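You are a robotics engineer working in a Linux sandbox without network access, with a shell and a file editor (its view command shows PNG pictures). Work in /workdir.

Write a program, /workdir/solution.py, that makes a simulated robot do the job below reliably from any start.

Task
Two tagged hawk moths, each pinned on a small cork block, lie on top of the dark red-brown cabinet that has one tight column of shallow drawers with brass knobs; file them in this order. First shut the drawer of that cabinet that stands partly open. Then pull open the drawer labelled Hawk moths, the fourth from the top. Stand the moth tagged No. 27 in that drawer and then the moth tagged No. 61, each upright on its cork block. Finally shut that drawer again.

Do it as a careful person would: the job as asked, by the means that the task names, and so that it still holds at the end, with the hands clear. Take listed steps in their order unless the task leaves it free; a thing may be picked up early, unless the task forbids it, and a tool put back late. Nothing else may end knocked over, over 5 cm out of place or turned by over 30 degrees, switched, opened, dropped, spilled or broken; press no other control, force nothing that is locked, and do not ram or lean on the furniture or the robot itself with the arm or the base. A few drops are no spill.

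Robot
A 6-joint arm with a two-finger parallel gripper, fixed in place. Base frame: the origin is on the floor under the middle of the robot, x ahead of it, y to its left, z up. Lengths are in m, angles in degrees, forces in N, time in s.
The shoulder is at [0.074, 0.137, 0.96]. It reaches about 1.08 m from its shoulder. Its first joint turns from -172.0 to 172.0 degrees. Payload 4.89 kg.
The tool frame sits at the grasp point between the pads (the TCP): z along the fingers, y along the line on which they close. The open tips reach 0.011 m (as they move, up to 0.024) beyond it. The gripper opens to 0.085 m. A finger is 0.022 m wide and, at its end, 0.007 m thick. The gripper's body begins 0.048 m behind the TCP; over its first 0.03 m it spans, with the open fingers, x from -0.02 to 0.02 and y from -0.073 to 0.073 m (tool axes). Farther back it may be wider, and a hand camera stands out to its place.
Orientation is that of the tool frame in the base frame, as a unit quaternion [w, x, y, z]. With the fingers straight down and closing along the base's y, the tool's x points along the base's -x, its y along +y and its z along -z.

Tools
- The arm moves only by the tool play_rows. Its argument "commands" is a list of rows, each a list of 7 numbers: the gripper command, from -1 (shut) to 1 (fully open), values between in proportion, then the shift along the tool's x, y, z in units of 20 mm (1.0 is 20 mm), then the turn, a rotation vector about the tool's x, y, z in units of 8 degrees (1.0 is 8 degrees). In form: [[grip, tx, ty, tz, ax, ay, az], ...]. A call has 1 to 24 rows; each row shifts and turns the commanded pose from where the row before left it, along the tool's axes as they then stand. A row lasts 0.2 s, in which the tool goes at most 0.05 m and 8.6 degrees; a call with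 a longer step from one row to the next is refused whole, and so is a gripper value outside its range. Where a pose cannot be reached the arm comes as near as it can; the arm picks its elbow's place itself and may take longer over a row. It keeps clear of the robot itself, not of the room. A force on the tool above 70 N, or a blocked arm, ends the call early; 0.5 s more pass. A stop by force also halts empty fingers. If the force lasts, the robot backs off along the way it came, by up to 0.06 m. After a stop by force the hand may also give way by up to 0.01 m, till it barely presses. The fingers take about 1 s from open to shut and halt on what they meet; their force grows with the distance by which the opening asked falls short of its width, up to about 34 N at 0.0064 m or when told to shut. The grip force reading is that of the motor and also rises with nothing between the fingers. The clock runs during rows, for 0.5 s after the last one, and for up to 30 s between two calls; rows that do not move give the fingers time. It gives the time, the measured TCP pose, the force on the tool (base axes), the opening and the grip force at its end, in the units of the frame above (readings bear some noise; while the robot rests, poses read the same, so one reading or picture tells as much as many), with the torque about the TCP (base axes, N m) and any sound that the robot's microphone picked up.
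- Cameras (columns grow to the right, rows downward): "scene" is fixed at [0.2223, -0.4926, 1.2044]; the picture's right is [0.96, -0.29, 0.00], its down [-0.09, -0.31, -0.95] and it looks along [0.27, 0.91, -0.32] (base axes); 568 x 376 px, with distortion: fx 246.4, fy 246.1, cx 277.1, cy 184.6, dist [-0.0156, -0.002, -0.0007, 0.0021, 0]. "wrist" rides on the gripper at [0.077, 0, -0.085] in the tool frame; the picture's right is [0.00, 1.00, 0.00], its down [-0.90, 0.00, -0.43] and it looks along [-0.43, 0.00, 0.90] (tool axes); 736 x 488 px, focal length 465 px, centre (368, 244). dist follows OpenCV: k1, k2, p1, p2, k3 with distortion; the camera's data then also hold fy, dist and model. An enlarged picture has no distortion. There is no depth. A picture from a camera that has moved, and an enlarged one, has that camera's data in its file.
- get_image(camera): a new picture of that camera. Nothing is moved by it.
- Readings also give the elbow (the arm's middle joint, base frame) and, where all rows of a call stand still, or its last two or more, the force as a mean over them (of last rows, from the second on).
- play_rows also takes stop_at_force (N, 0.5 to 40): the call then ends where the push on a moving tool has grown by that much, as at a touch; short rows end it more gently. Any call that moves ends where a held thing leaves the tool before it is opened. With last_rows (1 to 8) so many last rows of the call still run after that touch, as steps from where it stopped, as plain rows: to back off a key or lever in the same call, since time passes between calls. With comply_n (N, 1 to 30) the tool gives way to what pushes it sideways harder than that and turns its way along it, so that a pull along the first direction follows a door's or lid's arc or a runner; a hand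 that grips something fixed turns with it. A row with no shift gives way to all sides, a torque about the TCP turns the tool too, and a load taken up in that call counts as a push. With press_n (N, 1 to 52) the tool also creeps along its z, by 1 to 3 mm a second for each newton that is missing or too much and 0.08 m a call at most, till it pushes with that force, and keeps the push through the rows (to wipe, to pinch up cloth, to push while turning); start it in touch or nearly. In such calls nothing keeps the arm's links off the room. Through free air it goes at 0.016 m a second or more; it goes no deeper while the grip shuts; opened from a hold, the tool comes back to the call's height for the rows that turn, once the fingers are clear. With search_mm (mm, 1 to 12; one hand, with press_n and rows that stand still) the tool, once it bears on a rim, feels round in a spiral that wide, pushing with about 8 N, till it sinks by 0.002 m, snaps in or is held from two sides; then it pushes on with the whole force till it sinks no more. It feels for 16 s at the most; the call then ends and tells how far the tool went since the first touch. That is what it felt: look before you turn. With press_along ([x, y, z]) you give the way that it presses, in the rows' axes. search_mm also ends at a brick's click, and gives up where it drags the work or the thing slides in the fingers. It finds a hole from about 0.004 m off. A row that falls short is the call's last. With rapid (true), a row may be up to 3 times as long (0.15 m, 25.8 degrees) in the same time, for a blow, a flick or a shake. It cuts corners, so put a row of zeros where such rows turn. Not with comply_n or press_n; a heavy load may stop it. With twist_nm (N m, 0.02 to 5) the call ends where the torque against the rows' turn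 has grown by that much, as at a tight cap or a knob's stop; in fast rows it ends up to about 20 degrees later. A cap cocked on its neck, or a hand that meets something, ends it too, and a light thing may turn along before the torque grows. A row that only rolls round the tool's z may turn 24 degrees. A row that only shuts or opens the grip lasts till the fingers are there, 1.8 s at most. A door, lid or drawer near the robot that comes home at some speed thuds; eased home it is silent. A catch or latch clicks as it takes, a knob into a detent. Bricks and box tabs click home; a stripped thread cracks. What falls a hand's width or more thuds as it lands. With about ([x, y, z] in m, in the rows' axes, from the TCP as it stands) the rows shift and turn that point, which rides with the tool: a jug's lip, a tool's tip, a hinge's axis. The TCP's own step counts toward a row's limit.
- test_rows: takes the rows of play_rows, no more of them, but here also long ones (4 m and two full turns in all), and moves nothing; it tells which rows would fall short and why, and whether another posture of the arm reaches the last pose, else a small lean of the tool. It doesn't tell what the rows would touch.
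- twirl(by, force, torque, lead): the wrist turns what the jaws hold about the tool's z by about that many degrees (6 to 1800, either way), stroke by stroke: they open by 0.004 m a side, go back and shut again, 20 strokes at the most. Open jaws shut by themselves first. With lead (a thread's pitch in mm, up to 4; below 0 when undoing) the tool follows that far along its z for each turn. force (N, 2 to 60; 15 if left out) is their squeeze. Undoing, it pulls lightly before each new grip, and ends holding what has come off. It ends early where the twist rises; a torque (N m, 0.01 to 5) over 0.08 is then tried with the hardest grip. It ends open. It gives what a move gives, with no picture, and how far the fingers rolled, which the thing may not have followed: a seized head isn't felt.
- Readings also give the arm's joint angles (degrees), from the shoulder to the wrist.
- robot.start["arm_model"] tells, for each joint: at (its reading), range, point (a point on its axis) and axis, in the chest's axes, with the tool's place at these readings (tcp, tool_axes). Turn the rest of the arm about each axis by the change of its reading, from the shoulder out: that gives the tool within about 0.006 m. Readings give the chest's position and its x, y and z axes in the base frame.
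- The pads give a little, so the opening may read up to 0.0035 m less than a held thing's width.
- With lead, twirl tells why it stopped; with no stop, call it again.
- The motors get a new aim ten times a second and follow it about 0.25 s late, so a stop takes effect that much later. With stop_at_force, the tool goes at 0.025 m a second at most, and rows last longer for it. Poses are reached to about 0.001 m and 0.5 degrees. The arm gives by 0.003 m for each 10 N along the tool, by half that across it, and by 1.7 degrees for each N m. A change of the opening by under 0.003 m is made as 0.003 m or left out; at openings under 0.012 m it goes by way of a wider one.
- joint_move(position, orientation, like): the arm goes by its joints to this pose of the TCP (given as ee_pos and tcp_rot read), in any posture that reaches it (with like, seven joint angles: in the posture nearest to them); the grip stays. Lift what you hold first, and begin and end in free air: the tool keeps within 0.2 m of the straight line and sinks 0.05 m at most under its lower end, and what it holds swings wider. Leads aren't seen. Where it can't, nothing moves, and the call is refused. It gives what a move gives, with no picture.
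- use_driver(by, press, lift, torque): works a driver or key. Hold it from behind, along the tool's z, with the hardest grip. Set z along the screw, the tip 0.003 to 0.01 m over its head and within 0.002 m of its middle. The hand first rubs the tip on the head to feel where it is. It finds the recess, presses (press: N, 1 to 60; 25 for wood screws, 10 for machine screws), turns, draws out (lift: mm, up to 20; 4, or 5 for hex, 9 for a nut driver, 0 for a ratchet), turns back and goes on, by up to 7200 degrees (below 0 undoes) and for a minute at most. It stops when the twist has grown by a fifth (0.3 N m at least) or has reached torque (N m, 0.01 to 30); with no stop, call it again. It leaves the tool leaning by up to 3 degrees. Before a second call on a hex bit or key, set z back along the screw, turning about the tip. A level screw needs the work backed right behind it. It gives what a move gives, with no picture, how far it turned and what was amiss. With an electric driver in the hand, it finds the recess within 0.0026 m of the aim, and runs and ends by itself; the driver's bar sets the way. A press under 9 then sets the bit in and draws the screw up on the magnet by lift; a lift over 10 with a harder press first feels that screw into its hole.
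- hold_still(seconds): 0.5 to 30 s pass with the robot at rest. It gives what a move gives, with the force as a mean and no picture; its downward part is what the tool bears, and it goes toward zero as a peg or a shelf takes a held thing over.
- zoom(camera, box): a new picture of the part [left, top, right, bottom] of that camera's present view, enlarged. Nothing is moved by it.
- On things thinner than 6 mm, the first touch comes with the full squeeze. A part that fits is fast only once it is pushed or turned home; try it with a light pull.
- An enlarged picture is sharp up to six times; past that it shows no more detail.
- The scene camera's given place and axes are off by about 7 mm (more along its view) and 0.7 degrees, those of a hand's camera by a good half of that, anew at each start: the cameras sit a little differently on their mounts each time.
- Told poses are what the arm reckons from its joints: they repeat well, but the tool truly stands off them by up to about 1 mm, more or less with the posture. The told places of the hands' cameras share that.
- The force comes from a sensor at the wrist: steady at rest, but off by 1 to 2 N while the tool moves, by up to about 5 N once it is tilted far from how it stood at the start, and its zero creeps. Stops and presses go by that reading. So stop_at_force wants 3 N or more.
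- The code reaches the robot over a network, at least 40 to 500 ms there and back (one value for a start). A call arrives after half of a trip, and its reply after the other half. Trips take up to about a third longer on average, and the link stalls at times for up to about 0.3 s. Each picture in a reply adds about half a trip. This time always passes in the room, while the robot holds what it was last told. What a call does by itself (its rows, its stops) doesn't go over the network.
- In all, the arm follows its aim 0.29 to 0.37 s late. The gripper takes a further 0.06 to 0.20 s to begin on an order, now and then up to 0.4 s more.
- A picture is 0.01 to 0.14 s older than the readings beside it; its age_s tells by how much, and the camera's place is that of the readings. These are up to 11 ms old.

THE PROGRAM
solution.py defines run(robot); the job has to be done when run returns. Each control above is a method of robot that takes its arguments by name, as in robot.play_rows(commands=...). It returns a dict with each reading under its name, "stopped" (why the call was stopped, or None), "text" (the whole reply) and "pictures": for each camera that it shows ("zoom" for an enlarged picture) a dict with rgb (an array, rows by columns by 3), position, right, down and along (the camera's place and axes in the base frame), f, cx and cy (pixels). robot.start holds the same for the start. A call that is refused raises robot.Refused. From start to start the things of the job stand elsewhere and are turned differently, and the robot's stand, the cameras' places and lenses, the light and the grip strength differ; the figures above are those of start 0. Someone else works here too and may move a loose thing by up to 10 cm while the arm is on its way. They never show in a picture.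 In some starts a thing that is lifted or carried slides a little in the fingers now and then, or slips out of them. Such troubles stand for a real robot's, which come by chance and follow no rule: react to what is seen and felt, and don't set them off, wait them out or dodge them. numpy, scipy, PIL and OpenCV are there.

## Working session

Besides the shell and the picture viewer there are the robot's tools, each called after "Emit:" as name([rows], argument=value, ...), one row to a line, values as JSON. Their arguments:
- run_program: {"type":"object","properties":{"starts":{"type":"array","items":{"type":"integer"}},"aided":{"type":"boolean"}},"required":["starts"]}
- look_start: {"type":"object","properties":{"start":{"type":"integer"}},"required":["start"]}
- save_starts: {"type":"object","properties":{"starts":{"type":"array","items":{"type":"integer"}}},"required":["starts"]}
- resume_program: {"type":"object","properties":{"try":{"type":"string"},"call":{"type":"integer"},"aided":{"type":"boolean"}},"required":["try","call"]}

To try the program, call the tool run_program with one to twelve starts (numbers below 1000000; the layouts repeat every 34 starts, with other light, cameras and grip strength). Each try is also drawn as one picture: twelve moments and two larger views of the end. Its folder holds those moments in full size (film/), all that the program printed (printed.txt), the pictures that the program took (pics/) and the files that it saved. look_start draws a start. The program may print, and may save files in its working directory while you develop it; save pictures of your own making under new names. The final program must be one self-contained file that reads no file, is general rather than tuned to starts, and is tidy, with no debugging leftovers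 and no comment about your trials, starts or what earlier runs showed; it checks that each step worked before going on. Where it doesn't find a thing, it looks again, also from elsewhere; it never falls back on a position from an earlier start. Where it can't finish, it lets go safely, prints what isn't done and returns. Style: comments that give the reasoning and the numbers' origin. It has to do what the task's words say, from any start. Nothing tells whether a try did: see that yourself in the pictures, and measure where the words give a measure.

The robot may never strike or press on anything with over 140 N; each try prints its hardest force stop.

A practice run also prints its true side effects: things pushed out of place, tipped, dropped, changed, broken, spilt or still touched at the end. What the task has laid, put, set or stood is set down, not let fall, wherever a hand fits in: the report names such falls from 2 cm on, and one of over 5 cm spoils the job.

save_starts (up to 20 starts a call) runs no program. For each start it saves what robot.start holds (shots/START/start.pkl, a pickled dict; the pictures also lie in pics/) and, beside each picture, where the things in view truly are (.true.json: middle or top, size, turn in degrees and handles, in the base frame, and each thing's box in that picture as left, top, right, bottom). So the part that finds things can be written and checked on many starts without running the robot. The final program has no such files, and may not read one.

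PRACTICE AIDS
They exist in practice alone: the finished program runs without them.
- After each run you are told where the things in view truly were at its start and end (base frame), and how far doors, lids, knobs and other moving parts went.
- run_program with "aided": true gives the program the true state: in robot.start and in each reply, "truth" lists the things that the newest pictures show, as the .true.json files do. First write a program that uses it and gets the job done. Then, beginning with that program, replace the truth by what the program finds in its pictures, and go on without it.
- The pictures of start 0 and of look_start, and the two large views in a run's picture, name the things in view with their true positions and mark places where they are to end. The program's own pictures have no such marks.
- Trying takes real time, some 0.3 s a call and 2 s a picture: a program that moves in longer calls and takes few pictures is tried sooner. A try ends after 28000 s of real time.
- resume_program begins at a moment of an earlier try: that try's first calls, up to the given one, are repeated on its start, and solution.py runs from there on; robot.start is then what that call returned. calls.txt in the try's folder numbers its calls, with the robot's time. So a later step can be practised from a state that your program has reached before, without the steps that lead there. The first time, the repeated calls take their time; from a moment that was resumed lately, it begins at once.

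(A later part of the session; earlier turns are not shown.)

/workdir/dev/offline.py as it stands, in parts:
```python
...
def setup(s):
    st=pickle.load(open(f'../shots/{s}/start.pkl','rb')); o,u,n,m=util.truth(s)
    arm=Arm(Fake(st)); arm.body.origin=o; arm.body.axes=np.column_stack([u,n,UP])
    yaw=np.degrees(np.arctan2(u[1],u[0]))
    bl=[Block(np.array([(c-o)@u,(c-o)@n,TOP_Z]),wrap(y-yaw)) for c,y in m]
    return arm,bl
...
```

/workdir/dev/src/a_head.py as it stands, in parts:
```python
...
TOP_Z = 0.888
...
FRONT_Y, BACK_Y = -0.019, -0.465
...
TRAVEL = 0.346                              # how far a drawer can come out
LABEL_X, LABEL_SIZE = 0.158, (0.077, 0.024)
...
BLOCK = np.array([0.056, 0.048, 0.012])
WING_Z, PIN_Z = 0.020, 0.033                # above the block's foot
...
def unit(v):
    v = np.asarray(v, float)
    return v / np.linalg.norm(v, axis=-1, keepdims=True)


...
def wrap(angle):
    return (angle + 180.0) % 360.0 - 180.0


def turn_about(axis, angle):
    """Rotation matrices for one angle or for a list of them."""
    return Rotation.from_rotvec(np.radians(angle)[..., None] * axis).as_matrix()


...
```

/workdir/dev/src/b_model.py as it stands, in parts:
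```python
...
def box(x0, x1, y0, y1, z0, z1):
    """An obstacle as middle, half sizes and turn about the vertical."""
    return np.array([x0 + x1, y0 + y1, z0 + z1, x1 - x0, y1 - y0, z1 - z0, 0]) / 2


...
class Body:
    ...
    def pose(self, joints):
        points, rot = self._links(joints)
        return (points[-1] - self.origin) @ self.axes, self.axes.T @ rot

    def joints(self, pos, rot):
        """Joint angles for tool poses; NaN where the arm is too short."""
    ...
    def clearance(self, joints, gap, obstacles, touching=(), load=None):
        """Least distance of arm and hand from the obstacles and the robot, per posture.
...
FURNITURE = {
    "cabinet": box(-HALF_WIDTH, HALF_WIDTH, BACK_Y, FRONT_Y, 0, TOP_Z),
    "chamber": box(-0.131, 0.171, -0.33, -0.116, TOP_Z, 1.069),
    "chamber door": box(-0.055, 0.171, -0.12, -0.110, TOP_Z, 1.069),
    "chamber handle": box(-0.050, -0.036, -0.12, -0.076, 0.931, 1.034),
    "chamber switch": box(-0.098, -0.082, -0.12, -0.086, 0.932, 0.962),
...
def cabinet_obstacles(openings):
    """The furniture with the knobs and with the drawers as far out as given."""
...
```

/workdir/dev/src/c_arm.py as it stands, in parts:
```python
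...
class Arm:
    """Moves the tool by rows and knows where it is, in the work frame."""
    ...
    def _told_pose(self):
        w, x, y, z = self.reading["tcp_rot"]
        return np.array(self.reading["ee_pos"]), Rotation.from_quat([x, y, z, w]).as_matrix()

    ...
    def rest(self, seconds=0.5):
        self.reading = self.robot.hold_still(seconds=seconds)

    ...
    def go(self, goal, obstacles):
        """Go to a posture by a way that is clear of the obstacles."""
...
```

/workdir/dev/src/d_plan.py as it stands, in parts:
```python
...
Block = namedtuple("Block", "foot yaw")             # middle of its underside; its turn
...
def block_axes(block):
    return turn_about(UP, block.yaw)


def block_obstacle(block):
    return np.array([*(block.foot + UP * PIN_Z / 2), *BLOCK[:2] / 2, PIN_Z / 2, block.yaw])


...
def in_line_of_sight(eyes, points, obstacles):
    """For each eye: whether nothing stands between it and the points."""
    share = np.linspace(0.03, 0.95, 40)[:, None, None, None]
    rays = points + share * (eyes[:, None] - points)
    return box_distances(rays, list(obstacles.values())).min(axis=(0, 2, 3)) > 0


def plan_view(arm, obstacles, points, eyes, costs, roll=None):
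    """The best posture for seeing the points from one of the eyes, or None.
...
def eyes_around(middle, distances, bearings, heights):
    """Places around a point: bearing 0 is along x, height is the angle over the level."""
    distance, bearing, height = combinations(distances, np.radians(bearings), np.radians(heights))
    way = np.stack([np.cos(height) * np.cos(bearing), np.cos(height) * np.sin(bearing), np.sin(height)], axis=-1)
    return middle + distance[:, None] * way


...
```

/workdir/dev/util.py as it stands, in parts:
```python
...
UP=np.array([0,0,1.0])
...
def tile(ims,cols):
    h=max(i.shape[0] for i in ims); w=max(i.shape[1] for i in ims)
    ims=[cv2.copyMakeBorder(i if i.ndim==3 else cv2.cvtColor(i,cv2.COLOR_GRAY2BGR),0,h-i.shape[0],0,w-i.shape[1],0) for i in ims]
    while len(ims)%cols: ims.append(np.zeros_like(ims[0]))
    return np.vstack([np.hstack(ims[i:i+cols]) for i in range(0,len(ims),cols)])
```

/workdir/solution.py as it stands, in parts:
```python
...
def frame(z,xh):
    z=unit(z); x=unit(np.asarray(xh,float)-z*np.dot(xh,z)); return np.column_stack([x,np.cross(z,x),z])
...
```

```bash
cd /workdir; cat dev/util.py dev/offline.py; cat dev/base.py; cat dev/e2.py
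```

```text
import pickle, json, numpy as np, cv2, glob, os
UP=np.array([0,0,1.0])
def unit(v):
    v=np.asarray(v,float); return v/np.linalg.norm(v)
def truth(s):
    t=json.load(open(f'/workdir/shots/{s%34}/pics/000_scene.true.json'))['things']
    b=[x for x in t if x['name']=='browns drawer'][0]
    n=unit(b['axis']); u=np.cross(n,UP)
    o=np.array(b['handles'][0])-n*b['now']; o[2]=0
    moths=[(np.array(x['centre']),x['yaw']) for x in t if x['name']=='pinned hawk moth']
    return o,u,n,moths
def load_pic(path):
    d=json.load(open(path.replace('.png','.json')))
    d={k:(np.array(v) if isinstance(v,list) else v) for k,v in d.items()}
    d['rgb']=cv2.imread(path)[:,:,::-1].copy(); return d
def project(c,P):
    d=np.asarray(P)-c['position']; z=d@c['along']; x=d@c['right']/z; y=d@c['down']/z
    if 'dist' in c:
        k1,k2,p1,p2,k3=c['dist']; r2=x*x+y*y; k=1+k1*r2+k2*r2*r2+k3*r2**3
        x,y=x*k+2*p1*x*y+p2*(r2+2*x*x), y*k+p1*(r2+2*y*y)+2*p2*x*y
    return np.stack([c['cx']+c['f']*x,c['cy']+c.get('fy',c['f'])*y],-1),z
def ortho(c,o,a,b,ra,rb,res,grid=0.05):
    A=np.arange(ra[0],ra[1],res*np.sign(ra[1]-ra[0])); B=np.arange(rb[0],rb[1],res*np.sign(rb[1]-rb[0]))
    P=o+A[None,:,None]*a+B[:,None,None]*b
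    uv,z=project(c,P); uv[z<0]=-10
    im=cv2.remap(c['rgb'],(uv[...,0]-0.5).astype('f4'),(uv[...,1]-0.5).astype('f4'),cv2.INTER_LINEAR)[:,:,::-1].copy()
    if grid:
        for g in np.arange(np.ceil(min(ra)/grid),np.floor(max(ra)/grid)+1)*grid:
            i=int(np.argmin(abs(A-g))); im[::4,i]=(255,255,0); cv2.putText(im,f'{g:.3g}',(i+1,10),0,0.33,(0,255,255))
        for g in np.arange(np.ceil(min(rb)/grid),np.floor(max(rb)/grid)+1)*grid:
            i=int(np.argmin(abs(B-g))); im[i,::4]=(255,255,0); cv2.putText(im,f'{g:.3g}',(1,i-1),0,0.33,(0,255,255))
    return im
def tile(ims,cols):
    h=max(i.shape[0] for i in ims); w=max(i.shape[1] for i in ims)
    ims=[cv2.copyMakeBorder(i if i.ndim==3 else cv2.cvtColor(i,cv2.COLOR_GRAY2BGR),0,h-i.shape[0],0,w-i.shape[1],0) for i in ims]
    while len(ims)%cols: ims.append(np.zeros_like(ims[0]))
    return np.vstack([np.hstack(ims[i:i+cols]) for i in range(0,len(ims),cols)])
import pickle,time,sys
exec(''.join(open(f'src/{f}.py').read() for f in ['a_head','b_model','c_arm','d_plan']))
import util
class Fake:
    def __init__(s,start): s.start=start
def setup(s):
    st=pickle.load(open(f'../shots/{s}/start.pkl','rb')); o,u,n,m=util.truth(s)
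    arm=Arm(Fake(st)); arm.body.origin=o; arm.body.axes=np.column_stack([u,n,UP])
    yaw=np.degrees(np.arctan2(u[1],u[0]))
    bl=[Block(np.array([(c-o)@u,(c-o)@n,TOP_Z]),wrap(y-yaw)) for c,y in m]
    return arm,bl
def setq(arm,q): arm.reading=dict(arm.reading); arm.reading['joint angles']=list(np.insert(q,2,0))
def lean(R): return np.degrees(np.arccos(min(1,-R[2,2])))
if __name__=='__main__':
  for s in map(int,sys.argv[1:] or range(34)):
    arm,bl=setup(s); b=arm.body; t=time.time()
    op=np.zeros(12); op[2]=0.12
    P=plan_push(arm,2,op,(0.12,0)); op[2]=0
    if P: setq(arm,b.joints(P.pos+0.05*OUT,P.rot))
    Q=plan_pull(arm,3,op,(0,0.335),0.046); op[3]=0.335
    P2=plan_push(arm,3,op,(0.335,0))
    sl=lambda S: 'NONE' if S is None else '%2.0f'%np.degrees(np.arccos(-S.rot[1,2]))
    out=f'{s} push {sl(P)} pull {sl(Q)} shut {sl(P2)} t {time.time()-t:.1f} |'
    ob=cabinet_obstacles(op)
    for k,(x,y) in enumerate([(x,y) for x in (-0.2,-0.08,0.02,0.13,0.21) for y in (-0.128,-0.222)]): ob['c',k]=block_obstacle(Block(np.array([x,y+0.335,0.614]),180))
    yaws=np.arange(0,360,30.0)
    spots=free_spots(np.arange(-0.22,0.221,0.02),np.arange(0.02,0.3,0.01),0.614,yaws,np.where(yaws==180,0,np.where(yaws%90==0,0.3,0.6)),ob,('floor',3))
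    for i in (0,1):
        t=time.time(); o2=dict(ob); o2['other']=block_obstacle(bl[1-i])
        T=plan_transfer(b,bl[i],'cabinet',spots,('floor',3),o2)
        if T is None: out+=f' NONE({len(grasps(b,bl[i],o2,"cabinet"))})'
        else:
            q=b.joints(T.grasp,T.rot)
            out+=f' lean {lean(T.rot):2.0f} sk {(np.degrees(np.arctan2(T.rot[1,1],T.rot[0,1]))-bl[i].yaw+45)%90-45:3.0f} w {T.width:.3f} gap {T.gap:.3f} cl {b.clearance(q,T.gap,o2,("cabinet",))[0]:.3f} spot {T.spot.foot[:2].round(2)} {T.spot.yaw:3.0f} n {len(T.way[0])}'
        out+=f' t {time.time()-t:.1f} |'
    print(out,len(spots),flush=True)
import time, pickle, json
import numpy as np, cv2
from scipy.spatial.transform import Rotation as Rot
UP=np.array([0,0,1.0])
def unit(v):
    v=np.asarray(v,float); return v/np.linalg.norm(v)
def quat_to_R(q): return Rot.from_quat([q[1],q[2],q[3],q[0]]).as_matrix()
def R_to_quat(R):
    x,y,z,w=Rot.from_matrix(R).as_quat(); return [float(w),float(x),float(y),float(z)]
CAM_P=np.array([0.077,0,-0.085])
CAM_R=np.column_stack([[0,1,0],unit([-0.9025,0,-0.4308]),unit([-0.4308,0,0.9025])])
def frame(z,xh):
    z=unit(z); x=unit(np.asarray(xh,float)-z*np.dot(xh,z)); return np.column_stack([x,np.cross(z,x),z])
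def look(eye,at,downh):
    a=unit(np.asarray(at)-eye); d=unit(downh-a*np.dot(downh,a)); r=np.cross(d,a)
    R=np.column_stack([r,d,a])@CAM_R.T
    return eye-R@CAM_P,R
class Arm:
    def __init__(s,robot):
        s.r=robot; s.last=robot.start; s.grip=1.0; s.k=0
    @property
    def p(s): return np.array(s.last['ee_pos'])
    @property
    def R(s): return quat_to_R(s.last['tcp_rot'])
    def rows(s,p,R,step=0.04,turn=7.5,grip=None):
        p0,R0=s.p,s.R
        rv=Rot.from_matrix(R0.T@R).as_rotvec()
        n=max(1,int(np.ceil(max(np.linalg.norm(p-p0)/step,np.degrees(np.linalg.norm(rv))/turn))))
        out=[]
        for i in range(n):
            Ri=R0@Rot.from_rotvec(rv*i/n).as_matrix()
            out.append([s.grip]+list(Ri.T@(p-p0)/n/0.02)+list(np.degrees(rv)/n/8))
        return [[float(v) for v in r] for r in out]
    def go(s,p,R=None,step=0.04,turn=7.5,**kw):
        R=s.R if R is None else R
        rows=s.rows(np.asarray(p,float),R,step,turn)
        for i in range(0,len(rows),24):
            s.last=s.r.play_rows(commands=rows[i:i+24],**kw)
            if s.last['stopped']: break
        print('go t',s.last['t'],'err mm',np.round((s.p-p)*1000,1),'deg',round(np.degrees(Rot.from_matrix(s.R.T@R).magnitude()),2),'stop',s.last['stopped'],'F',s.last['ft_force'],'q',s.last['joint angles'],list(s.last.get('pictures',{})))
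        return s.last
    def set_grip(s,g):
        s.grip=float(g); s.last=s.r.play_rows(commands=[[s.grip,0,0,0,0,0,0]])
        print('grip',g,s.last['finger_gap'],s.last['grip_force'],s.last['t'])
    def save(s,rep,name):
        pickle.dump(dict(rep),open(name+'.pkl','wb'))
def run(robot):
    a=Arm(robot)
    things=robot.start['truth']
    b=[t for t in things if t['name']=='browns drawer'][0]
    n=unit(b['axis']); u=np.cross(n,UP)
    o=np.array(b['handles'][0])-n*b['now']; o[2]=0
    W=lambda a_,b_,c_: o+u*a_+n*b_+UP*c_
    D=lambda a_,b_,c_: u*a_+n*b_+UP*c_
    def proj(c,P):
        d=P-c['position']; return np.array([c['cx']+c['f']*(d@c['right'])/(d@c['along']),c['cy']+c['f']*(d@c['down'])/(d@c['along'])])
    def zoom(cam,P,half,name):
        c=robot.get_image(camera=cam)['pictures'][cam]; x,y=proj(c,P); h,w=c['rgb'].shape[:2]
        box=[int(max(0,x-half*1.5)),int(max(0,y-half)),int(min(w,x+half*1.5)),int(min(h,y+half))]
        r=robot.zoom(camera=cam,box=box); print(name,box,r['text']); 
        pickle.dump(dict(pic=r['pictures']['zoom'],full=c,p=a.p,R=a.R),open(name+'.pkl','wb'))
    # hand shape
    a.go(np.array([0.5,0.05,1.12]))
    zoom('scene',a.p+UP*0.1,85,'hand_y')
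    al=unit((a.p-robot.start['pictures']['scene']['position'])*[1,1,0])
    a.go(a.p,frame(-UP,-al)); zoom('scene',a.p+UP*0.1,85,'hand_x')
    a.set_grip(-1); zoom('scene',a.p+UP*0.1,85,'hand_xc'); a.set_grip(1)
    a.go(a.p,frame(-UP,np.cross(al,UP)*-1)); zoom('scene',a.p+UP*0.1,85,'hand_y')
    moths=[t for t in things if t['name']=='pinned hawk moth']
    c=np.array(moths[0]['centre']); y=np.radians(moths[0]['yaw']); t=np.array([np.sin(y),-np.cos(y),0])
    a.go(*look(c+t*0.2+UP*0.2,c,UP)); zoom('wrist',c,55,'moth45')
    a.go(*look(c+t*0.25+UP*0.05,c,UP)); zoom('wrist',c,55,'moth10')
    a.go(*look(c+t*0.2+UP*0.2,c,UP))
    a.go(*look(c+UP*0.25,c,-t)); zoom('wrist',c,70,'moth90'); zoom('wrist',W(0,0,0.839),45,'knob_top')
    a.go(*look(W(-0.1,0.35,1.05),W(0,0,0.7),UP))
    # push browns
    z=D(0.2,-np.cos(0.7),-np.sin(0.7)); R=frame(z,-UP)
    a.set_grip(-1)
    a.go(W(-0.05,0.2,0.80),R); a.go(W(-0.05,0.145,0.722),R)
    r=a.go(W(-0.05,0.10,0.722),R,step=0.005,stop_at_force=3); print(r['text'])
    for k in range(6):
        a.go(a.p-n*0.018,R,step=0.005); print('n',(a.p-o)@n,'Fn',np.dot(a.last['ft_force'],n))
    r=a.go(a.p-n*0.03,R,step=0.003,stop_at_force=10); print(r['text']); print('n',(a.p-o)@n)
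    a.go(a.p+n*0.08,R)
    a.set_grip(0.1)
    z=D(0.0,-np.cos(0.6),-np.sin(0.6)); R=frame(z,-UP); K=W(0,0,0.641)
    a.go(K-R[:,2]*0.08,R); zoom('wrist',K,55,'knob')
    a.go(K-R[:,2]*0.015,R,step=0.01,stop_at_force=5); zoom('wrist',K,90,'knob2')
    a.set_grip(-1); zoom('wrist',K,90,'knob3')
    for k in range(6):
        a.go(a.p+n*0.05,R,step=0.01); print('n',(a.p-o)@n,'Fn',np.dot(a.last['ft_force'],n),a.last['finger_gap'])
    a.set_grip(0.1)
    a.go(a.p-R[:,2]*0.05+UP*0.02)
    a.go(a.p+UP*0.2); a.set_grip(1)
    a.go(*look(W(-0.05,0.3,1.1),W(0,0.15,0.62),-n)); r=robot.get_image(camera='wrist'); a.save(r,'drawer'); print(r['truth'])
```

```bash
cd /workdir; ls runs/004_start0 runs/004_start0/pics; python3 - <<'E'
import pickle,cv2,sys,numpy as np
sys.path.insert(0,'dev')
from util import *
ims=[]
for n in ['moth45','moth10','moth90']:
    d=pickle.load(open(f'runs/004_start0/{n}.pkl','rb'))
    ims.append(d['pic']['rgb'][:,:,::-1].copy())
    print({k:v for k,v in d['pic'].items() if k!='rgb'})
d=pickle.load(open('runs/004_start0/drawer.pkl','rb'))
ims.append(d['pictures']['wrist']['rgb'][:,:,::-1].copy())
print(d['truth'])
cv2.imwrite('dev/t.png',tile(ims,2))
E
```

```text
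runs/004_start0:
calls.txt
drawer.pkl
film
film.png
hand_x.pkl
hand_xc.pkl
hand_y.pkl
knob.pkl
knob2.pkl
knob3.pkl
knob_top.pkl
moth10.pkl
moth45.pkl
moth90.pkl
pics
printed.txt
solution.py

runs/004_start0/pics:
000_scene.json
000_scene.png
000_wrist.json
000_wrist.png
002_scene.json
002_scene.png
003_zoom.json
003_zoom.png
005_scene.json
005_scene.png
006_zoom.json
006_zoom.png
008_scene.json
008_scene.png
009_zoom.json
009_zoom.png
013_scene.json
013_scene.png
014_zoom.json
014_zoom.png
016_wrist.json
016_wrist.png
017_zoom.json
017_zoom.png
020_wrist.json
020_wrist.png
021_zoom.json
021_zoom.png
025_wrist.json
025_wrist.png
026_zoom.json
026_zoom.png
027_wrist.json
027_wrist.png
028_zoom.json
028_zoom.png
048_wrist.json
048_wrist.png
049_zoom.json
049_zoom.png
052_wrist.json
052_wrist.png
053_zoom.json
053_zoom.png
056_wrist.json
056_wrist.png
057_zoom.json
057_zoom.png
072_wrist.json
072_wrist.png
{'position': array([ 0.5782, -0.0785,  1.1009]), 'right': array([0.3787, 0.9255, 0.0013]), 'down': array([ 0.651 , -0.2674,  0.7104]), 'along': array([ 0.6578, -0.2682, -0.7038]), 'f': 2061.5, 'cx': 361.3, 'cy': 257.3, 'age_s': 0.037}
{'position': array([ 0.5325, -0.0593,  0.951 ]), 'right': array([ 3.783e-01,  9.257e-01, -1.000e-04]), 'down': array([ 0.179 , -0.0731,  0.9811]), 'along': array([ 0.9082, -0.3712, -0.1934]), 'f': 2061.5, 'cx': 361.3, 'cy': 261.7, 'age_s': 0.044}
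{'position': array([ 0.7564, -0.1503,  1.1482]), 'right': array([ 0.3752,  0.9269, -0.0024]), 'down': array([ 0.9265, -0.3749,  0.0302]), 'along': array([ 0.0271, -0.0135, -0.9995]), 'f': 1619.8, 'cx': 364.5, 'cy': 244.0, 'age_s': 0.034}
[{'name': 'browns drawer', 'centre': [1.05, -0.088, 0.691], 'handles': [[0.908, 0.053, 0.707]], 'moves': 'slides', 'axis': [-0.71, 0.71, 0.0], 'now': -0.0, 'shut_open': [0.0, 0.346]}, {'name': 'hawk moths drawer', 'centre': [0.839, 0.122, 0.625], 'handles': [[0.698, 0.264, 0.641]], 'moves': 'slides', 'axis': [-0.71, 0.71, 0.0], 'now': 0.2979, 'shut_open': [0.0, 0.346]}, {'name': 'pinned hawk moth', 'centre': [0.764, -0.153, 0.9], 'size': [0.056, 0.048, 0.024], 'yaw': -112.0, 'tilt': 0, 'foot_top_z': [0.888, 0.912]}, {'name': 'hawk moths drawer compartment', 'top': [0.872, 0.09, 0.614], 'size': [0.513, 0.423], 'yaw': -135.0}, {'name': 'pinned hawk moth', 'centre': [0.829, -0.228, 0.9], 'size': [0.056, 0.048, 0.024], 'yaw': -54.0, 'tilt': 0, 'foot_top_z': [0.888, 0.912]}, {'name': 'relaxing chamber switch', 'centre': [0.916, -0.082, 0.947], 'handles': [[0.912, -0.077, 0.944]], 'moves': 'turns', 'axis': [0.71, 0.71, 0.0], 'pivot': [0.926, -0.091, 0.953], 'now': -0.0, 'shut_open': [0.0, 50.0]}, {'name': 'relaxing chamber door', 'centre': [1.032, 0.008, 0.982], 'handles': [[0.937, -0.036, 0.981]], 'moves': 'turns', 'axis': [0.0, 0.0, -1.0], 'pivot': [1.113, 0.089, 0.888], 'now': 0.0, 'shut_open': [0.0, 110.0]}, {'name': 'pinned hawk moth', 'centre': [0.732, 0.116, 0.626], 'size': [0.056, 0.048, 0.024], 'yaw': -135.0, 'tilt': 0, 'foot_top_z': [0.614, 0.638]}, {'name': 'pinned hawk moth', 'centre': [0.803, 0.186, 0.626], 'size': [0.056, 0.048, 0.024], 'yaw': -133.0, 'tilt': 0, 'foot_top_z': [0.614, 0.638]}, {'name': 'pinned hawk moth', 'centre':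 [0.856, 0.108, 0.626], 'size': [0.056, 0.048, 0.024], 'yaw': -141.0, 'tilt': 0, 'foot_top_z': [0.614, 0.638]}, {'name': 'pinned hawk moth', 'centre': [0.65, 0.035, 0.626], 'size': [0.056, 0.048, 0.024], 'yaw': -136.0, 'tilt': 0, 'foot_top_z': [0.614, 0.638]}, {'name': 'pinned hawk moth', 'centre': [0.775, 0.027, 0.626], 'size': [0.056, 0.048, 0.024], 'yaw': -129.0, 'tilt': 0, 'foot_top_z': [0.614, 0.638]}, {'name': 'pinned hawk moth', 'centre': [0.884, 0.265, 0.626], 'size': [0.056, 0.048, 0.024], 'yaw': -130.0, 'tilt': 0, 'foot_top_z': [0.614, 0.638]}, {'name': 'pinned hawk moth', 'centre': [0.935, 0.189, 0.626], 'size': [0.056, 0.048, 0.024], 'yaw': -137.0, 'tilt': 0, 'foot_top_z': [0.614, 0.638]}]
```

View /workdir/dev/t.png

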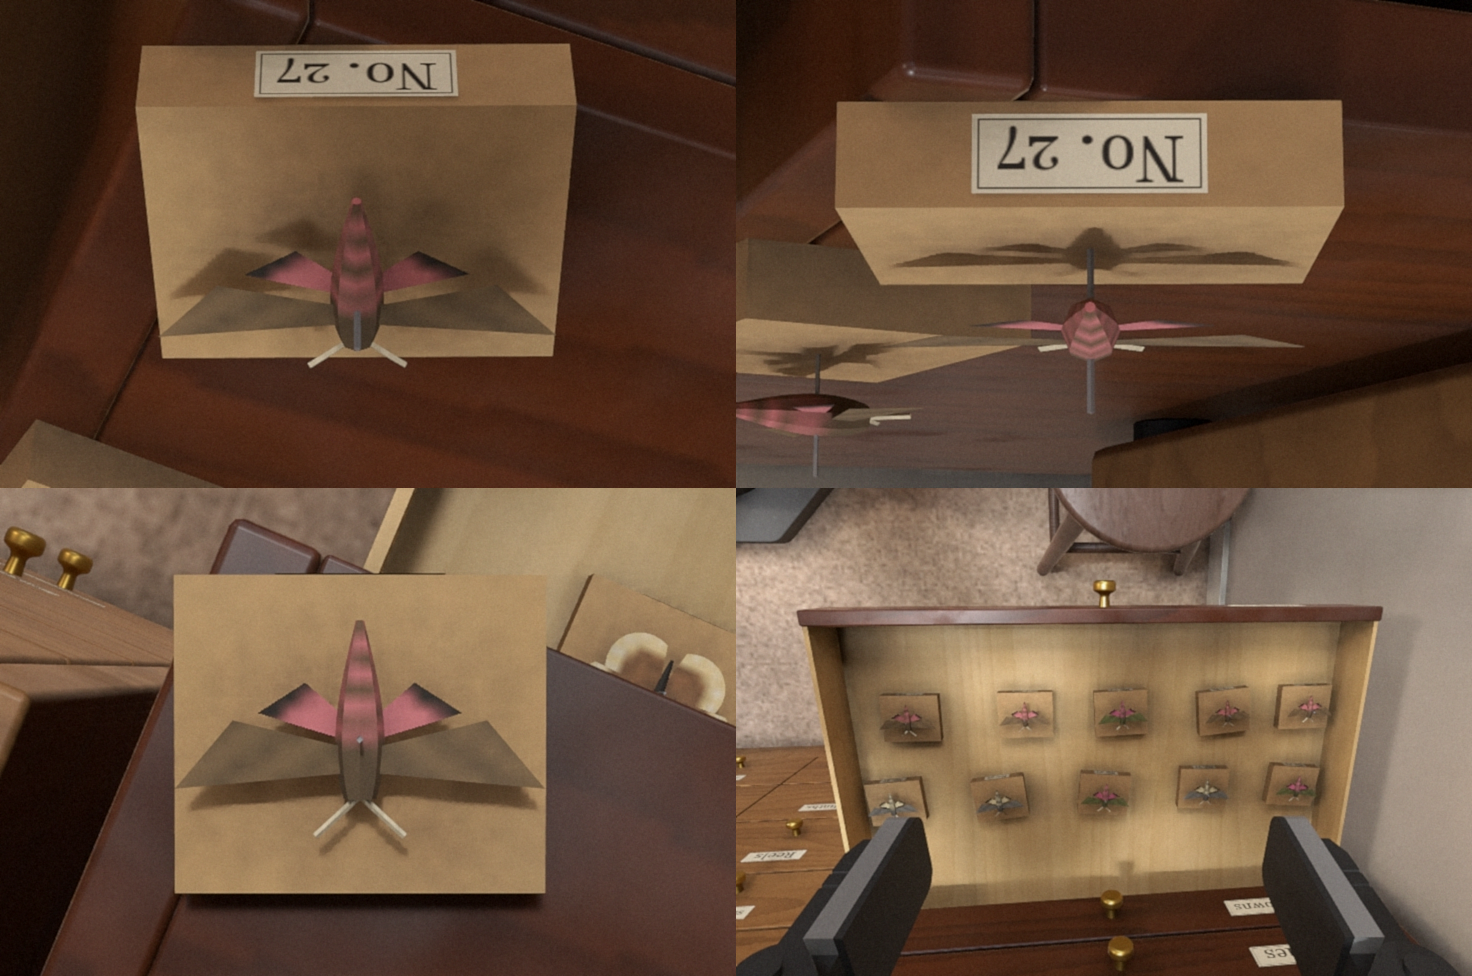

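View /workdir/start0/pics/000_scene.png

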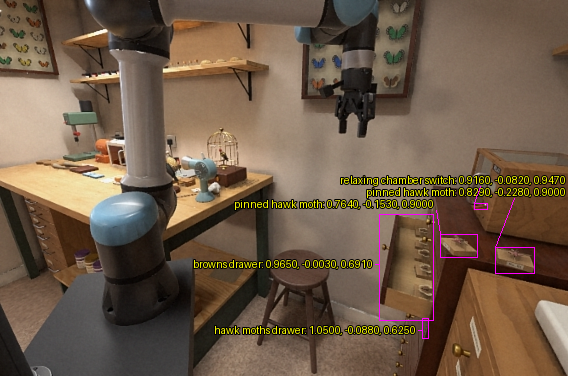

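```bash
cd /workdir/dev; df -h /workdir | tail -1; cat > t7.py <<'E'
from offline import *
LAYER={"moths":box(-0.31,0.31,BACK_Y,FRONT_Y+0.03,TOP_Z,TOP_Z+PIN_Z)}
for s in range(34):
    arm,bl=setup(s); b=arm.body
    op=np.zeros(12); op[2]=0.12
    ob={**cabinet_obstacles(op),**LAYER}
    o,ax=b.origin,b.axes
    b.origin,b.axes=np.zeros(3),np.eye(3)
    pos,rot=arm.pose()
    away=(pos-b.pivot)*[1,1,0]; r=np.linalg.norm(away)
    Q=[arm.joints()]
    bear=np.degrees(np.arctan2(away[1],away[0]))
    def look(bearing,tilt,r=0.42):
        spin=turn_about(UP,float(bearing))
        return b.joints(b.pivot*[1,1,0]+spin@[r,0,1.17],spin@turn_about(OUT,180.0-tilt))
    q1=look(bear,22)
    seg=[np.linspace(Q[0],q1,20)]
    for t,r_ in ((22,0.42),(45,0.5)):
        seg.append(np.array([look(x,t,r_) for x in range(-80,81,5)]))
    b.origin,b.axes=o,ax
    print(s,'r %.2f z %.2f bear %4.0f'%(r,pos[2],bear),np.round(Q[0]),np.round(q1),[ '%.3f'%b.clearance(x,FULL_GAP,ob).min() for x in seg],'start %.3f'%b.clearance(Q[0],FULL_GAP,ob)[0], 'minz %.3f'%b.pose(seg[0])[0][:,2].min())
E
OMP_NUM_THREADS=1 python3 t7.py
```

```text
/dev/vda        252G  1.5G   80G   2% /
0 r 0.55 z 1.14 bear    8 [-6.  6. 85. 90. 90. -6.] [-16. -26. 113. 108.  81. -22.] ['0.094', '-0.040', '-0.018'] start 0.094 minz 1.140
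1 r 0.52 z 1.17 bear  -33 [-48.   1.  85.  86.  90. -48.] [-57. -26. 113. 108.  81. -22.] ['0.060', '-0.040', '-0.018'] start 0.060 minz 1.170
2 r 0.48 z 1.16 bear  -78 [-94.  -4.  91.  87.  90. -94.] [-102.  -26.  113.  108.   81.  -22.] ['0.045', '-0.040', '-0.018'] start 0.082 minz 1.161
3 r 0.48 z 1.15 bear  -51 [-68.  -4.  93.  89.  90. -68.] [-76. -26. 113. 108.  81. -22.] ['0.094', '-0.040', '-0.018'] start 0.094 minz 1.148
4 r 0.45 z 1.17 bear  -90 [-108.   -9.   94.   85.   90. -108.] [-114.  -26.  113.  108.   81.  -22.] ['-0.000', '-0.040', '-0.018'] start 0.041 minz 1.170
5 r 0.50 z 1.09 bear    4 [-11.  -1.  99.  98.  90. -11.] [-20. -26. 113. 108.  81. -22.] ['0.004', '-0.040', '-0.018'] start 0.004 minz 1.090
6 r 0.46 z 1.20 bear  -82 [-99.  -6.  88.  82.  90. -99.] [-106.  -26.  113.  108.   81.  -22.] ['0.032', '-0.040', '-0.018'] start 0.052 minz 1.170
7 r 0.51 z 1.14 bear   29 [13. -0. 91. 91. 90. 13.] [  5. -26. 113. 108.  81. -22.] ['0.079', '-0.040', '-0.018'] start 0.094 minz 1.138
8 r 0.45 z 1.19 bear  -57 [-74.  -7.  90.  82.  90. -74.] [-81. -26. 113. 108.  81. -22.] ['0.082', '-0.040', '-0.018'] start 0.094 minz 1.170
9 r 0.56 z 1.12 bear  -96 [-110.    8.   85.   92.   90. -110.] [-120.  -26.  113.  108.   81.  -22.] ['-0.022', '-0.040', '-0.018'] start 0.032 minz 1.124
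10 r 0.45 z 1.16 bear  -43 [-60.  -8.  95.  87.  90. -60.] [-67. -26. 113. 108.  81. -22.] ['0.094', '-0.040', '-0.018'] start 0.094 minz 1.161
11 r 0.50 z 1.17 bear  -23 [-38.  -1.  86.  86.  90. -38.] [-47. -26. 113. 108.  81. -22.] ['0.094', '-0.040', '-0.018'] start 0.094 minz 1.170
12 r 0.54 z 1.13 bear  -68 [-83.   4.  88.  92.  90. -83.] [-92. -26. 113. 108.  81. -22.] ['0.082', '-0.040', '-0.018'] start 0.094 minz 1.128
13 r 0.46 z 1.15 bear  -30 [-47.  -7.  96.  89.  90. -47.] [-54. -26. 113. 108.  81. -22.] ['0.041', '-0.040', '-0.018'] start 0.078 minz 1.146
14 r 0.50 z 1.18 bear  -21 [-37.  -2.  87.  85.  90. -37.] [-45. -26. 113. 108.  81. -22.] ['0.086', '-0.040', '-0.018'] start 0.093 minz 1.170
15 r 0.47 z 1.18 bear  -89 [-105.   -6.   90.   85.   90. -106.] [-113.  -26.  113.  108.   81.  -22.] ['0.006', '-0.040', '-0.018'] start 0.048 minz 1.170
16 r 0.51 z 1.16 bear  -73 [-88.   0.  87.  87.  90. -88.] [-97. -26. 113. 108.  81. -22.] ['0.063', '-0.040', '-0.018'] start 0.094 minz 1.164
17 r 0.50 z 1.13 bear  -24 [-40.  -1.  92.  91.  90. -40.] [-48. -26. 113. 108.  81. -22.] ['0.093', '-0.040', '-0.018'] start 0.093 minz 1.135
18 r 0.54 z 1.14 bear  -68 [-82.   4.  87.  91.  90. -82.] [-92. -26. 113. 108.  81. -22.] ['0.082', '-0.040', '-0.018'] start 0.086 minz 1.137
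19 r 0.52 z 1.15 bear  -44 [-59.   1.  88.  89.  90. -59.] [-68. -26. 113. 108.  81. -22.] ['0.077', '-0.040', '-0.018'] start 0.077 minz 1.150
20 r 0.54 z 1.13 bear  -17 [-31.   4.  88.  92.  90. -31.] [-41. -26. 113. 108.  81. -22.] ['0.094', '-0.040', '-0.018'] start 0.094 minz 1.129
21 r 0.57 z 1.10 bear  -85 [-98.   9.  87.  96.  90. -98.] [-109.  -26.  113.  108.   81.  -22.] ['0.020', '-0.040', '-0.018'] start 0.069 minz 1.099
22 r 0.50 z 1.12 bear  -12 [-27.  -1.  95.  94.  90. -27.] [-36. -26. 113. 108.  81. -22.] ['0.066', '-0.040', '-0.018'] start 0.067 minz 1.118
23 r 0.51 z 1.18 bear  -26 [-41.  -0.  85.  85.  90. -42.] [-50. -26. 113. 108.  81. -22.] ['0.094', '-0.040', '-0.018'] start 0.094 minz 1.170
24 r 0.59 z 1.09 bear  -44 [-57.  12.  84.  96.  90. -57.] [-68. -26. 113. 108.  81. -22.] ['0.063', '-0.040', '-0.018'] start 0.063 minz 1.091
25 r 0.57 z 1.13 bear  -93 [-106.    9.   82.   90.   90. -106.] [-117.  -26.  113.  108.   81.  -22.] ['-0.010', '-0.040', '-0.018'] start 0.046 minz 1.134
26 r 0.58 z 1.10 bear  -60 [-73.  10.  86.  96.  90. -73.] [-84. -26. 113. 108.  81. -22.] ['0.068', '-0.040', '-0.018'] start 0.068 minz 1.096
27 r 0.46 z 1.11 bear  -23 [-40.  -7. 102.  95.  90. -40.] [-47. -26. 113. 108.  81. -22.] ['0.085', '-0.040', '-0.018'] start 0.085 minz 1.108
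28 r 0.44 z 1.19 bear   -4 [-22. -10.  92.  82.  90. -22.] [-28. -26. 113. 108.  81. -22.] ['0.094', '-0.040', '-0.018'] start 0.094 minz 1.170
29 r 0.53 z 1.19 bear   30 [16.  3. 79. 83. 90. 16.] [  6. -26. 113. 108.  81. -22.] ['0.074', '-0.040', '-0.018'] start 0.094 minz 1.170
30 r 0.56 z 1.10 bear  -78 [-92.   7.  89.  96.  90. -92.] [-102.  -26.  113.  108.   81.  -22.] ['0.046', '-0.040', '-0.018'] start 0.073 minz 1.100
31 r 0.50 z 1.13 bear   -7 [-23.  -1.  93.  92.  90. -23.] [-31. -26. 113. 108.  81. -22.] ['0.092', '-0.040', '-0.018'] start 0.092 minz 1.131
32 r 0.53 z 1.15 bear  -72 [-86.   3.  85.  88.  90. -86.] [-96. -26. 113. 108.  81. -22.] ['0.069', '-0.040', '-0.018'] start 0.094 minz 1.153
33 r 0.47 z 1.14 bear  -58 [-75.  -6.  96.  90.  90. -75.] [-82. -26. 113. 108.  81. -22.] ['0.083', '-0.040', '-0.018'] start 0.094 minz 1.138
```

```bash
cd /workdir/dev; cat > t7.py <<'E'
from offline import *
LAYER={"moths":box(-0.31,0.31,BACK_Y,FRONT_Y+0.03,TOP_Z,TOP_Z+PIN_Z)}
op=np.zeros(12); op[2]=0.12
ob={**cabinet_obstacles(op),**LAYER}
S=[setup(s)[0] for s in range(34)]
for post in [(-12,92,102),(-14,96,104),(-12,96,106),(-14,100,108),(-14,92,100),(-14,104,112),(-14,100,124),(-14,104,128)]:
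    res=[];first=[]
    J=np.arange(-110,71,5.)
    for arm in S:
        b=arm.body
        Q=np.array([[j,*post,90,0] for j in J])
        res.append(b.clearance(Q,FULL_GAP,ob))
        q0=arm.joints(); q1=np.array([q0[0],*post,90,0])
        first.append(b.clearance(np.linspace(q0,q1,20),FULL_GAP,ob).min())
    o,ax=b.origin,b.axes; b.origin,b.axes=np.zeros(3),np.eye(3)
    p,R=b.pose(np.array([0,*post,90,0.])); b.origin,b.axes=o,ax
    cam=p+R@CAMERA_AT; al=R@CAMERA_AXES[:,2]
    print(post,'tcp',(p-b.pivot*[1,1,0]).round(2),'cam',(cam-b.pivot*[1,1,0]).round(2),'below level %.0f'%np.degrees(np.arcsin(-al[2])),'first %.3f'%min(first),np.argmin(first))
    print('   ',(np.array(res).min(0)*1000).astype(int))
for s,arm in enumerate(S):
    b=arm.body; P=b.origin+b.axes@[LABEL_X,FRONT_Y,0]-b.pivot*[1,1,0]
    print(s,'%.2f %.0f'%(np.hypot(*P[:2]),np.degrees(np.arctan2(P[1],P[0])-np.arcsin(b.wrist_side/np.hypot(*P[:2])))),end='; ')
E
OMP_NUM_THREADS=1 python3 t7.py
```

```text
(-12, 92, 102) tcp [0.48 0.13 1.26] cam [0.38 0.13 1.31] below level 42 first 0.004 5
    [ 31  35  41  51  65  66  63  61  60  59  59  59  59  59  58  54  50  44
  43  45  47  47   5 -21 -24 -15   4  28  54  55  52  50  49  49  51  54
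  47]
(-14, 96, 104) tcp [0.47 0.13 1.24] cam [0.37 0.13 1.29] below level 42 first 0.004 5
    [ 30  49  54  63  71  66  63  61  60  59  59  59  59  59  54  51  50  51
  52  54  54  46   5 -16 -22  -3  16  39  48  42  38  35  34  35  38  42
  34]
(-12, 96, 106) tcp [0.48 0.13 1.23] cam [0.38 0.13 1.28] below level 42 first 0.004 5
    [ 30  49  61  69  71  66  63  61  60  59  59  59  59  59  58  54  47  41
  39  41  43  47   5 -25 -25 -19   1  24  51  55  52  50  49  49  51  54
  47]
(-14, 100, 108) tcp [0.47 0.13 1.21] cam [0.37 0.13 1.26] below level 42 first 0.004 5
    [ 30  51  70  76  71  66  63  61  60  59  59  59  59  59  54  51  50  51
  52  54  54  46   5 -15 -22  -6  14  37  48  42  38  35  34  35  38  42
  34]
(-14, 92, 100) tcp [0.46 0.13 1.27] cam [0.36 0.13 1.32] below level 42 first 0.004 5
    [ 23  26  33  45  59  66  63  61  60  59  59  59  59  59  54  51  50  51
  52  54  54  45   5 -15 -18   0  20  43  48  42  38  35  34  35  38  42
  34]
(-14, 104, 112) tcp [0.47 0.13 1.19] cam [0.37 0.13 1.24] below level 42 first 0.004 5
    [ 30  51  70  76  71  66  63  61  60  59  59  59  59  59  54  51  50  51
  52  53  54  46   5 -12 -23  -7  16  41  48  42  38  35  34  35  38  42
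  34]
(-14, 100, 124) tcp [0.52 0.13 1.27] cam [0.4  0.13 1.29] below level 26 first 0.004 5
    [ 30  51  70  76  71  66  63  61  60  59  59  59  59  59  46  31  19  12
   9  10  16  33   5 -36 -51 -25 -28  -4  23  42  38  35  34  35  38  42
  34]
(-14, 104, 128) tcp [0.52 0.13 1.24] cam [0.4  0.13 1.26] below level 26 first 0.004 5
    [ 30  51  70  76  71  66  63  61  60  59  59  59  59  59  45  30  18  11
   8   9  15  32   5 -36 -41 -26 -27  -5  22  42  38  35  34  35  38  42
  34]
0 0.99 1; 1 1.07 -46; 2 1.07 -46; 3 0.71 -53; 4 1.00 -46; 5 1.07 -46; 6 1.11 -44; 7 0.77 -4; 8 0.78 -52; 9 0.78 -52; 10 0.86 -47; 11 0.86 -47; 12 0.79 -47; 13 0.71 -59; 14 0.78 -52; 15 1.10 -48; 16 0.93 -47; 17 0.71 -53; 18 1.07 -46; 19 0.77 -4; 20 0.86 -47; 21 0.78 -52; 22 1.04 -44; 23 1.10 3; 24 1.07 -46; 25 0.78 -52; 26 0.78 -52; 27 1.09 -1; 28 0.86 -47; 29 1.08 48; 30 1.10 -48; 31 1.05 1; 32 1.04 -44; 33 0.78 -52; 
```

```bash
cd /workdir/dev; cat > t8.py <<'E'
from offline import *
LAYER={"moths":box(-0.31,0.31,BACK_Y,FRONT_Y+0.03,TOP_Z,TOP_Z+PIN_Z)}
op=np.zeros(12); op[2]=0.12
ob={**cabinet_obstacles(op),**LAYER}
J=np.arange(-110,71,5.)
for s in range(34):
    arm=setup(s)[0]; b=arm.body
    Q=np.array([[j,-14,100,108,90,0] for j in J])
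    c=b.clearance(Q,FULL_GAP,ob); i=np.argmin(c)
    base=(b.pivot-b.origin)@b.axes
    w=min(ob,key=lambda k:b.clearance(Q[i],FULL_GAP,{k:ob[k]})[0])
    print(s,base.round(2),'min %.3f at %d'%(c[i],J[i]),w,'none %.3f'%b.clearance(Q[i],FULL_GAP,{})[0], 'bad',J[c<0.03])
E
OMP_NUM_THREADS=1 python3 t8.py
```

```text
0 [-0.64  0.56  0.96] min 0.031 at -110 cabinet none 0.031 bad []
1 [-0.67  0.66  0.96] min 0.031 at -110 cabinet none 0.031 bad []
2 [-0.67  0.65  0.96] min 0.031 at -110 cabinet none 0.031 bad []
3 [-0.37  0.46  0.96] min 0.031 at -110 cabinet none 0.031 bad []
4 [-0.62  0.6   0.96] min 0.031 at -110 cabinet none 0.031 bad []
5 [-0.67  0.66  0.96] min 0.031 at -110 cabinet none 0.031 bad []
6 [-0.72  0.66  0.96] min 0.031 at -110 cabinet none 0.031 bad []
7 [-0.44  0.46  0.96] min 0.031 at -110 cabinet none 0.031 bad []
8 [-0.42  0.5   0.96] min 0.031 at -110 cabinet none 0.031 bad []
9 [-0.42  0.5   0.96] min 0.031 at -110 cabinet none 0.031 bad []
10 [-0.52  0.51  0.96] min 0.031 at -110 cabinet none 0.031 bad []
11 [-0.52  0.5   0.96] min 0.031 at -110 cabinet none 0.031 bad []
12 [-0.47  0.46  0.96] min 0.031 at -110 cabinet none 0.031 bad []
13 [-0.32  0.5   0.96] min -0.023 at 10 side shelves none 0.079 bad [ 0.  5. 10. 15. 20.]
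14 [-0.42  0.5   0.96] min 0.031 at -110 cabinet none 0.031 bad []
15 [-0.67  0.7   0.96] min 0.031 at -110 cabinet none 0.031 bad []
16 [-0.57  0.55  0.96] min 0.031 at -110 cabinet none 0.031 bad []
17 [-0.37  0.46  0.96] min 0.031 at -110 cabinet none 0.031 bad []
18 [-0.67  0.66  0.96] min 0.031 at -110 cabinet none 0.031 bad []
19 [-0.44  0.46  0.96] min 0.031 at -110 cabinet none 0.031 bad []
20 [-0.52  0.51  0.96] min 0.031 at -110 cabinet none 0.031 bad []
21 [-0.42  0.51  0.96] min 0.031 at -110 cabinet none 0.031 bad []
22 [-0.67  0.61  0.96] min 0.031 at -110 cabinet none 0.031 bad []
23 [-0.74  0.61  0.96] min 0.031 at -110 cabinet none 0.031 bad []
24 [-0.67  0.66  0.96] min 0.031 at -110 cabinet none 0.031 bad []
25 [-0.42  0.5   0.96] min 0.031 at -110 cabinet none 0.031 bad []
26 [-0.42  0.51  0.96] min 0.031 at -110 cabinet none 0.031 bad []
27 [-0.69  0.66  0.96] min 0.031 at -110 cabinet none 0.031 bad []
28 [-0.52  0.5   0.96] min 0.031 at -110 cabinet none 0.031 bad []
29 [-0.73  0.6   0.96] min 0.031 at -110 cabinet none 0.031 bad []
30 [-0.67  0.71  0.96] min 0.031 at -110 cabinet none 0.031 bad []
31 [-0.69  0.61  0.96] min 0.031 at -110 cabinet none 0.031 bad []
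32 [-0.67  0.6   0.96] min 0.031 at -110 cabinet none 0.031 bad []
33 [-0.42  0.5   0.96] min 0.031 at -110 cabinet none 0.031 bad []
```

```bash
cd /workdir/dev; cat > src/e_view.py <<'E'


# ---------------------------------------------------------------- pictures

class View:
    """A picture of the hand camera.  place() puts it in a frame."""

    def __init__(self, picture, tool_rot):
        self.rgb = np.asarray(picture["rgb"], np.float32)
        self.focal = picture["f"]
        self.centre = np.array([picture["cx"], picture["cy"]]) - 0.5      # pixels' middles are whole numbers
        self.tool_rot = tool_rot
        self.told_eye = np.array(picture["position"])
        self.told_axes = np.column_stack([picture[name] for name in ("right", "down", "along")])
        self.place(np.zeros(3), np.eye(3), np.zeros(6))

    def place(self, origin, axes, mount):
        """The mount is how the camera sits off its told place: shift and turn in tool axes."""
        turn = Rotation.from_rotvec(self.tool_rot @ mount[3:], degrees=True).as_matrix()
        self.eye = (self.told_eye + self.tool_rot @ mount[:3] - origin) @ axes
        self.axes = axes.T @ turn @ self.told_axes
        return self

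    def project(self, points):
        seen = (points - self.eye) @ self.axes
        return self.centre + self.focal * seen[..., :2] / np.maximum(seen[..., 2:], 1e-6)

    def rays(self, pixels):
        flat = (pixels - self.centre) / self.focal
        return np.concatenate([flat, np.ones_like(flat[..., :1])], axis=-1) @ self.axes.T

    def at_height(self, pixels, z):
        rays = self.rays(pixels)
        return self.eye + rays * ((z - self.eye[2]) / rays[..., 2])[..., None]

    def colours(self, points):
        """The picture's colours at a two-dimensional array of points; black outside it."""
        pixels = np.clip(self.project(points), -9, 9999).astype(np.float32)
        return cv2.remap(self.rgb, pixels[..., 0], pixels[..., 1], cv2.INTER_LINEAR)


def sheet(middle, right, down, size, step):
    """Points of a flat patch, laid out like a picture."""
    a, b = (step * (np.arange(n) - (n - 1) / 2) for n in np.round(np.divide(size, step)).astype(int))
    return middle + a[None, :, None] * right + b[:, None, None] * down
E
cat > collect1.py <<'E'


import json
def run(robot):
    arm=Arm(robot); b=arm.body; log=[]
    def snap(what,box_=None):
        if box_ is None:
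            arm.rest(); pic=robot.get_image(camera='wrist')['pictures']['wrist']
        else: pic=robot.zoom(camera='wrist',box=box_)['pictures']['zoom']
        log.append(dict(what=what,rot=arm._told_pose()[1].tolist(),q=list(arm.joints())))
        json.dump(log,open('log.json','w'))
        return View(pic,arm._told_pose()[1]).place(b.origin,b.axes,np.zeros(6))
    def zoom(what,view,points,least=0):
        px=view.project(points); mid=(px.min(0)+px.max(0))/2
        half=np.maximum(((px.max(0)-px.min(0))/2/[1.5,1]).max(),41)*np.array([1.5,1])
        lo=np.clip(mid-half,0,[736,488]-2*half)
        return snap(what,[int(v) for v in (*lo,*(lo+2*half))])
    things=robot.start['truth']
    d=[t for t in things if t['name']=='browns drawer'][0]
    n=unit(d['axis']); u=np.cross(n,UP); o=np.array(d['handles'][0])-n*d['now']; o[2]=0
    ax=np.column_stack([u,n,UP]); yaw=np.degrees(np.arctan2(u[1],u[0]))
    blocks=[Block(np.array([*((np.array(t['centre'])-o)@ax)[:2],TOP_Z]),wrap(t['yaw']-yaw)) for t in things if t['name']=='pinned hawk moth' and t['centre'][2]>0.8]
    P=o+ax@[LABEL_X,FRONT_Y,0]-b.pivot*[1,1,0]; ideal=np.degrees(np.arctan2(P[1],P[0]))-8
    for j in (arm.joints()[0],-45,0,45):
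        arm.go(np.array([j,-14,100,108,90,0.]),{}); snap('lookout')
        if j!=arm.joints()[0] and abs(j-ideal)<25 and len(log)>1: break
    b.origin,b.axes=o,ax
    layer={"moths":box(-0.31,0.31,BACK_Y,FRONT_Y+0.03,TOP_Z,TOP_Z+PIN_Z)}
    ob={**FURNITURE,**layer,"drawers":box(-0.29,0.29,FRONT_Y,TRAVEL+0.02,0,TOP_Z)}
    pts=np.array([[x,y,z] for x in (LABEL_X-0.05,LABEL_X+0.05) for y,z in ((FRONT_Y,0.86),(FRONT_Y,0.42),(0.14,0.70))])
    for roll,bearing,dist in ((0,115,0.45),(-80,100,0.55),(80,130,0.42)):
        mid=np.array([LABEL_X,0,0.72])
        eyes=eyes_around(mid,np.arange(0.38,0.71,0.08),np.arange(85,146,15.),np.arange(15,56,10.))
        want=eyes_around(mid,[dist],[bearing],[30])
        q=plan_view(arm,ob,pts,eyes,4*np.linalg.norm(eyes-want,axis=1),roll)
        if q is None: print('no label view',roll); continue
        arm.go(q,ob); v=snap('labels'); print('labels',v.eye.round(2),np.round(q))
    op=np.zeros(12); op[2]=0.12
    ob={**cabinet_obstacles(op),**layer}
    for pts in (np.array([[x,y,TOP_Z] for x in (-0.3,-0.12) for y in (-0.42,0)]),np.array([[x,y,TOP_Z] for x in (-0.28,0.18) for y in (-0.12,0)])):
        mid=pts.mean(0)
        eyes=eyes_around(mid,np.arange(0.3,0.51,0.05),np.arange(90,181,30.),[60,70,80,89])
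        want=mid+[-0.02,0.05,0.33]
        q=plan_view(arm,ob,pts,eyes,4*np.linalg.norm(eyes-want,axis=1))
        if q is None: print('no top view'); continue
        arm.go(q,ob); v=snap('top'); print('top',v.eye.round(2),np.round(q))
    for i,bl in enumerate(blocks):
        A=block_axes(bl)
        tag=bl.foot+np.array([[x,-BLOCK[1]/2-0.001,z] for x in (-0.013,0.013) for z in (0.002,0.01)])@A.T
        eyes=eyes_around(tag.mean(0),[0.18,0.24,0.3,0.38],np.arange(0,360,15.),np.arange(20,81,10.))
        way=eyes-tag.mean(0); dist=np.linalg.norm(way,axis=1); facing=unit(way)@-A[:,1]
        sight={**cabinet_obstacles(op),**{('m',k):block_obstacle(x) for k,x in enumerate(blocks) if k!=i}}
        ok=(facing>0.15)&in_line_of_sight(eyes,tag,sight)
        outline=bl.foot+np.array([[x,y,0.012] for x in (-0.04,0.04) for y in (-0.035,0.035)])@A.T
        cost=0.6*dist/np.clip(facing,0.01,0.6)+0.5*np.maximum(0.7-unit(way)[:,2],0)
        q=plan_view(arm,ob,outline,eyes[ok],cost[ok]) if ok.any() else None
        if q is None: print('no tag view',i); continue
        arm.go(q,ob); v=snap('tagfull%d'%i); zoom('tag%d'%i,v,outline)
        w=v.eye-tag.mean(0); print('tag',i,'d %.2f facing %.2f'%(np.linalg.norm(w),unit(w)@-A[:,1]),np.round(q))
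    print('t',arm.reading['t'],len(blocks))
E
cat src/a_head.py src/b_model.py src/c_arm.py src/d_plan.py src/e_view.py collect1.py > ../solution.py; python3 - <<'E'
import pickle
st=pickle.load(open('/workdir/shots/1/start.pkl','rb')); print(st.keys())
E
```

```text
dict_keys(['stopped', 'text', 't', 'ee_pos', 'tcp_rot', 'ft_force', 'torque', 'finger_gap', 'grip_force', 'joint angles', 'elbow', 'chest position', 'chest axes', 'pictures', 'arm_model'])
```

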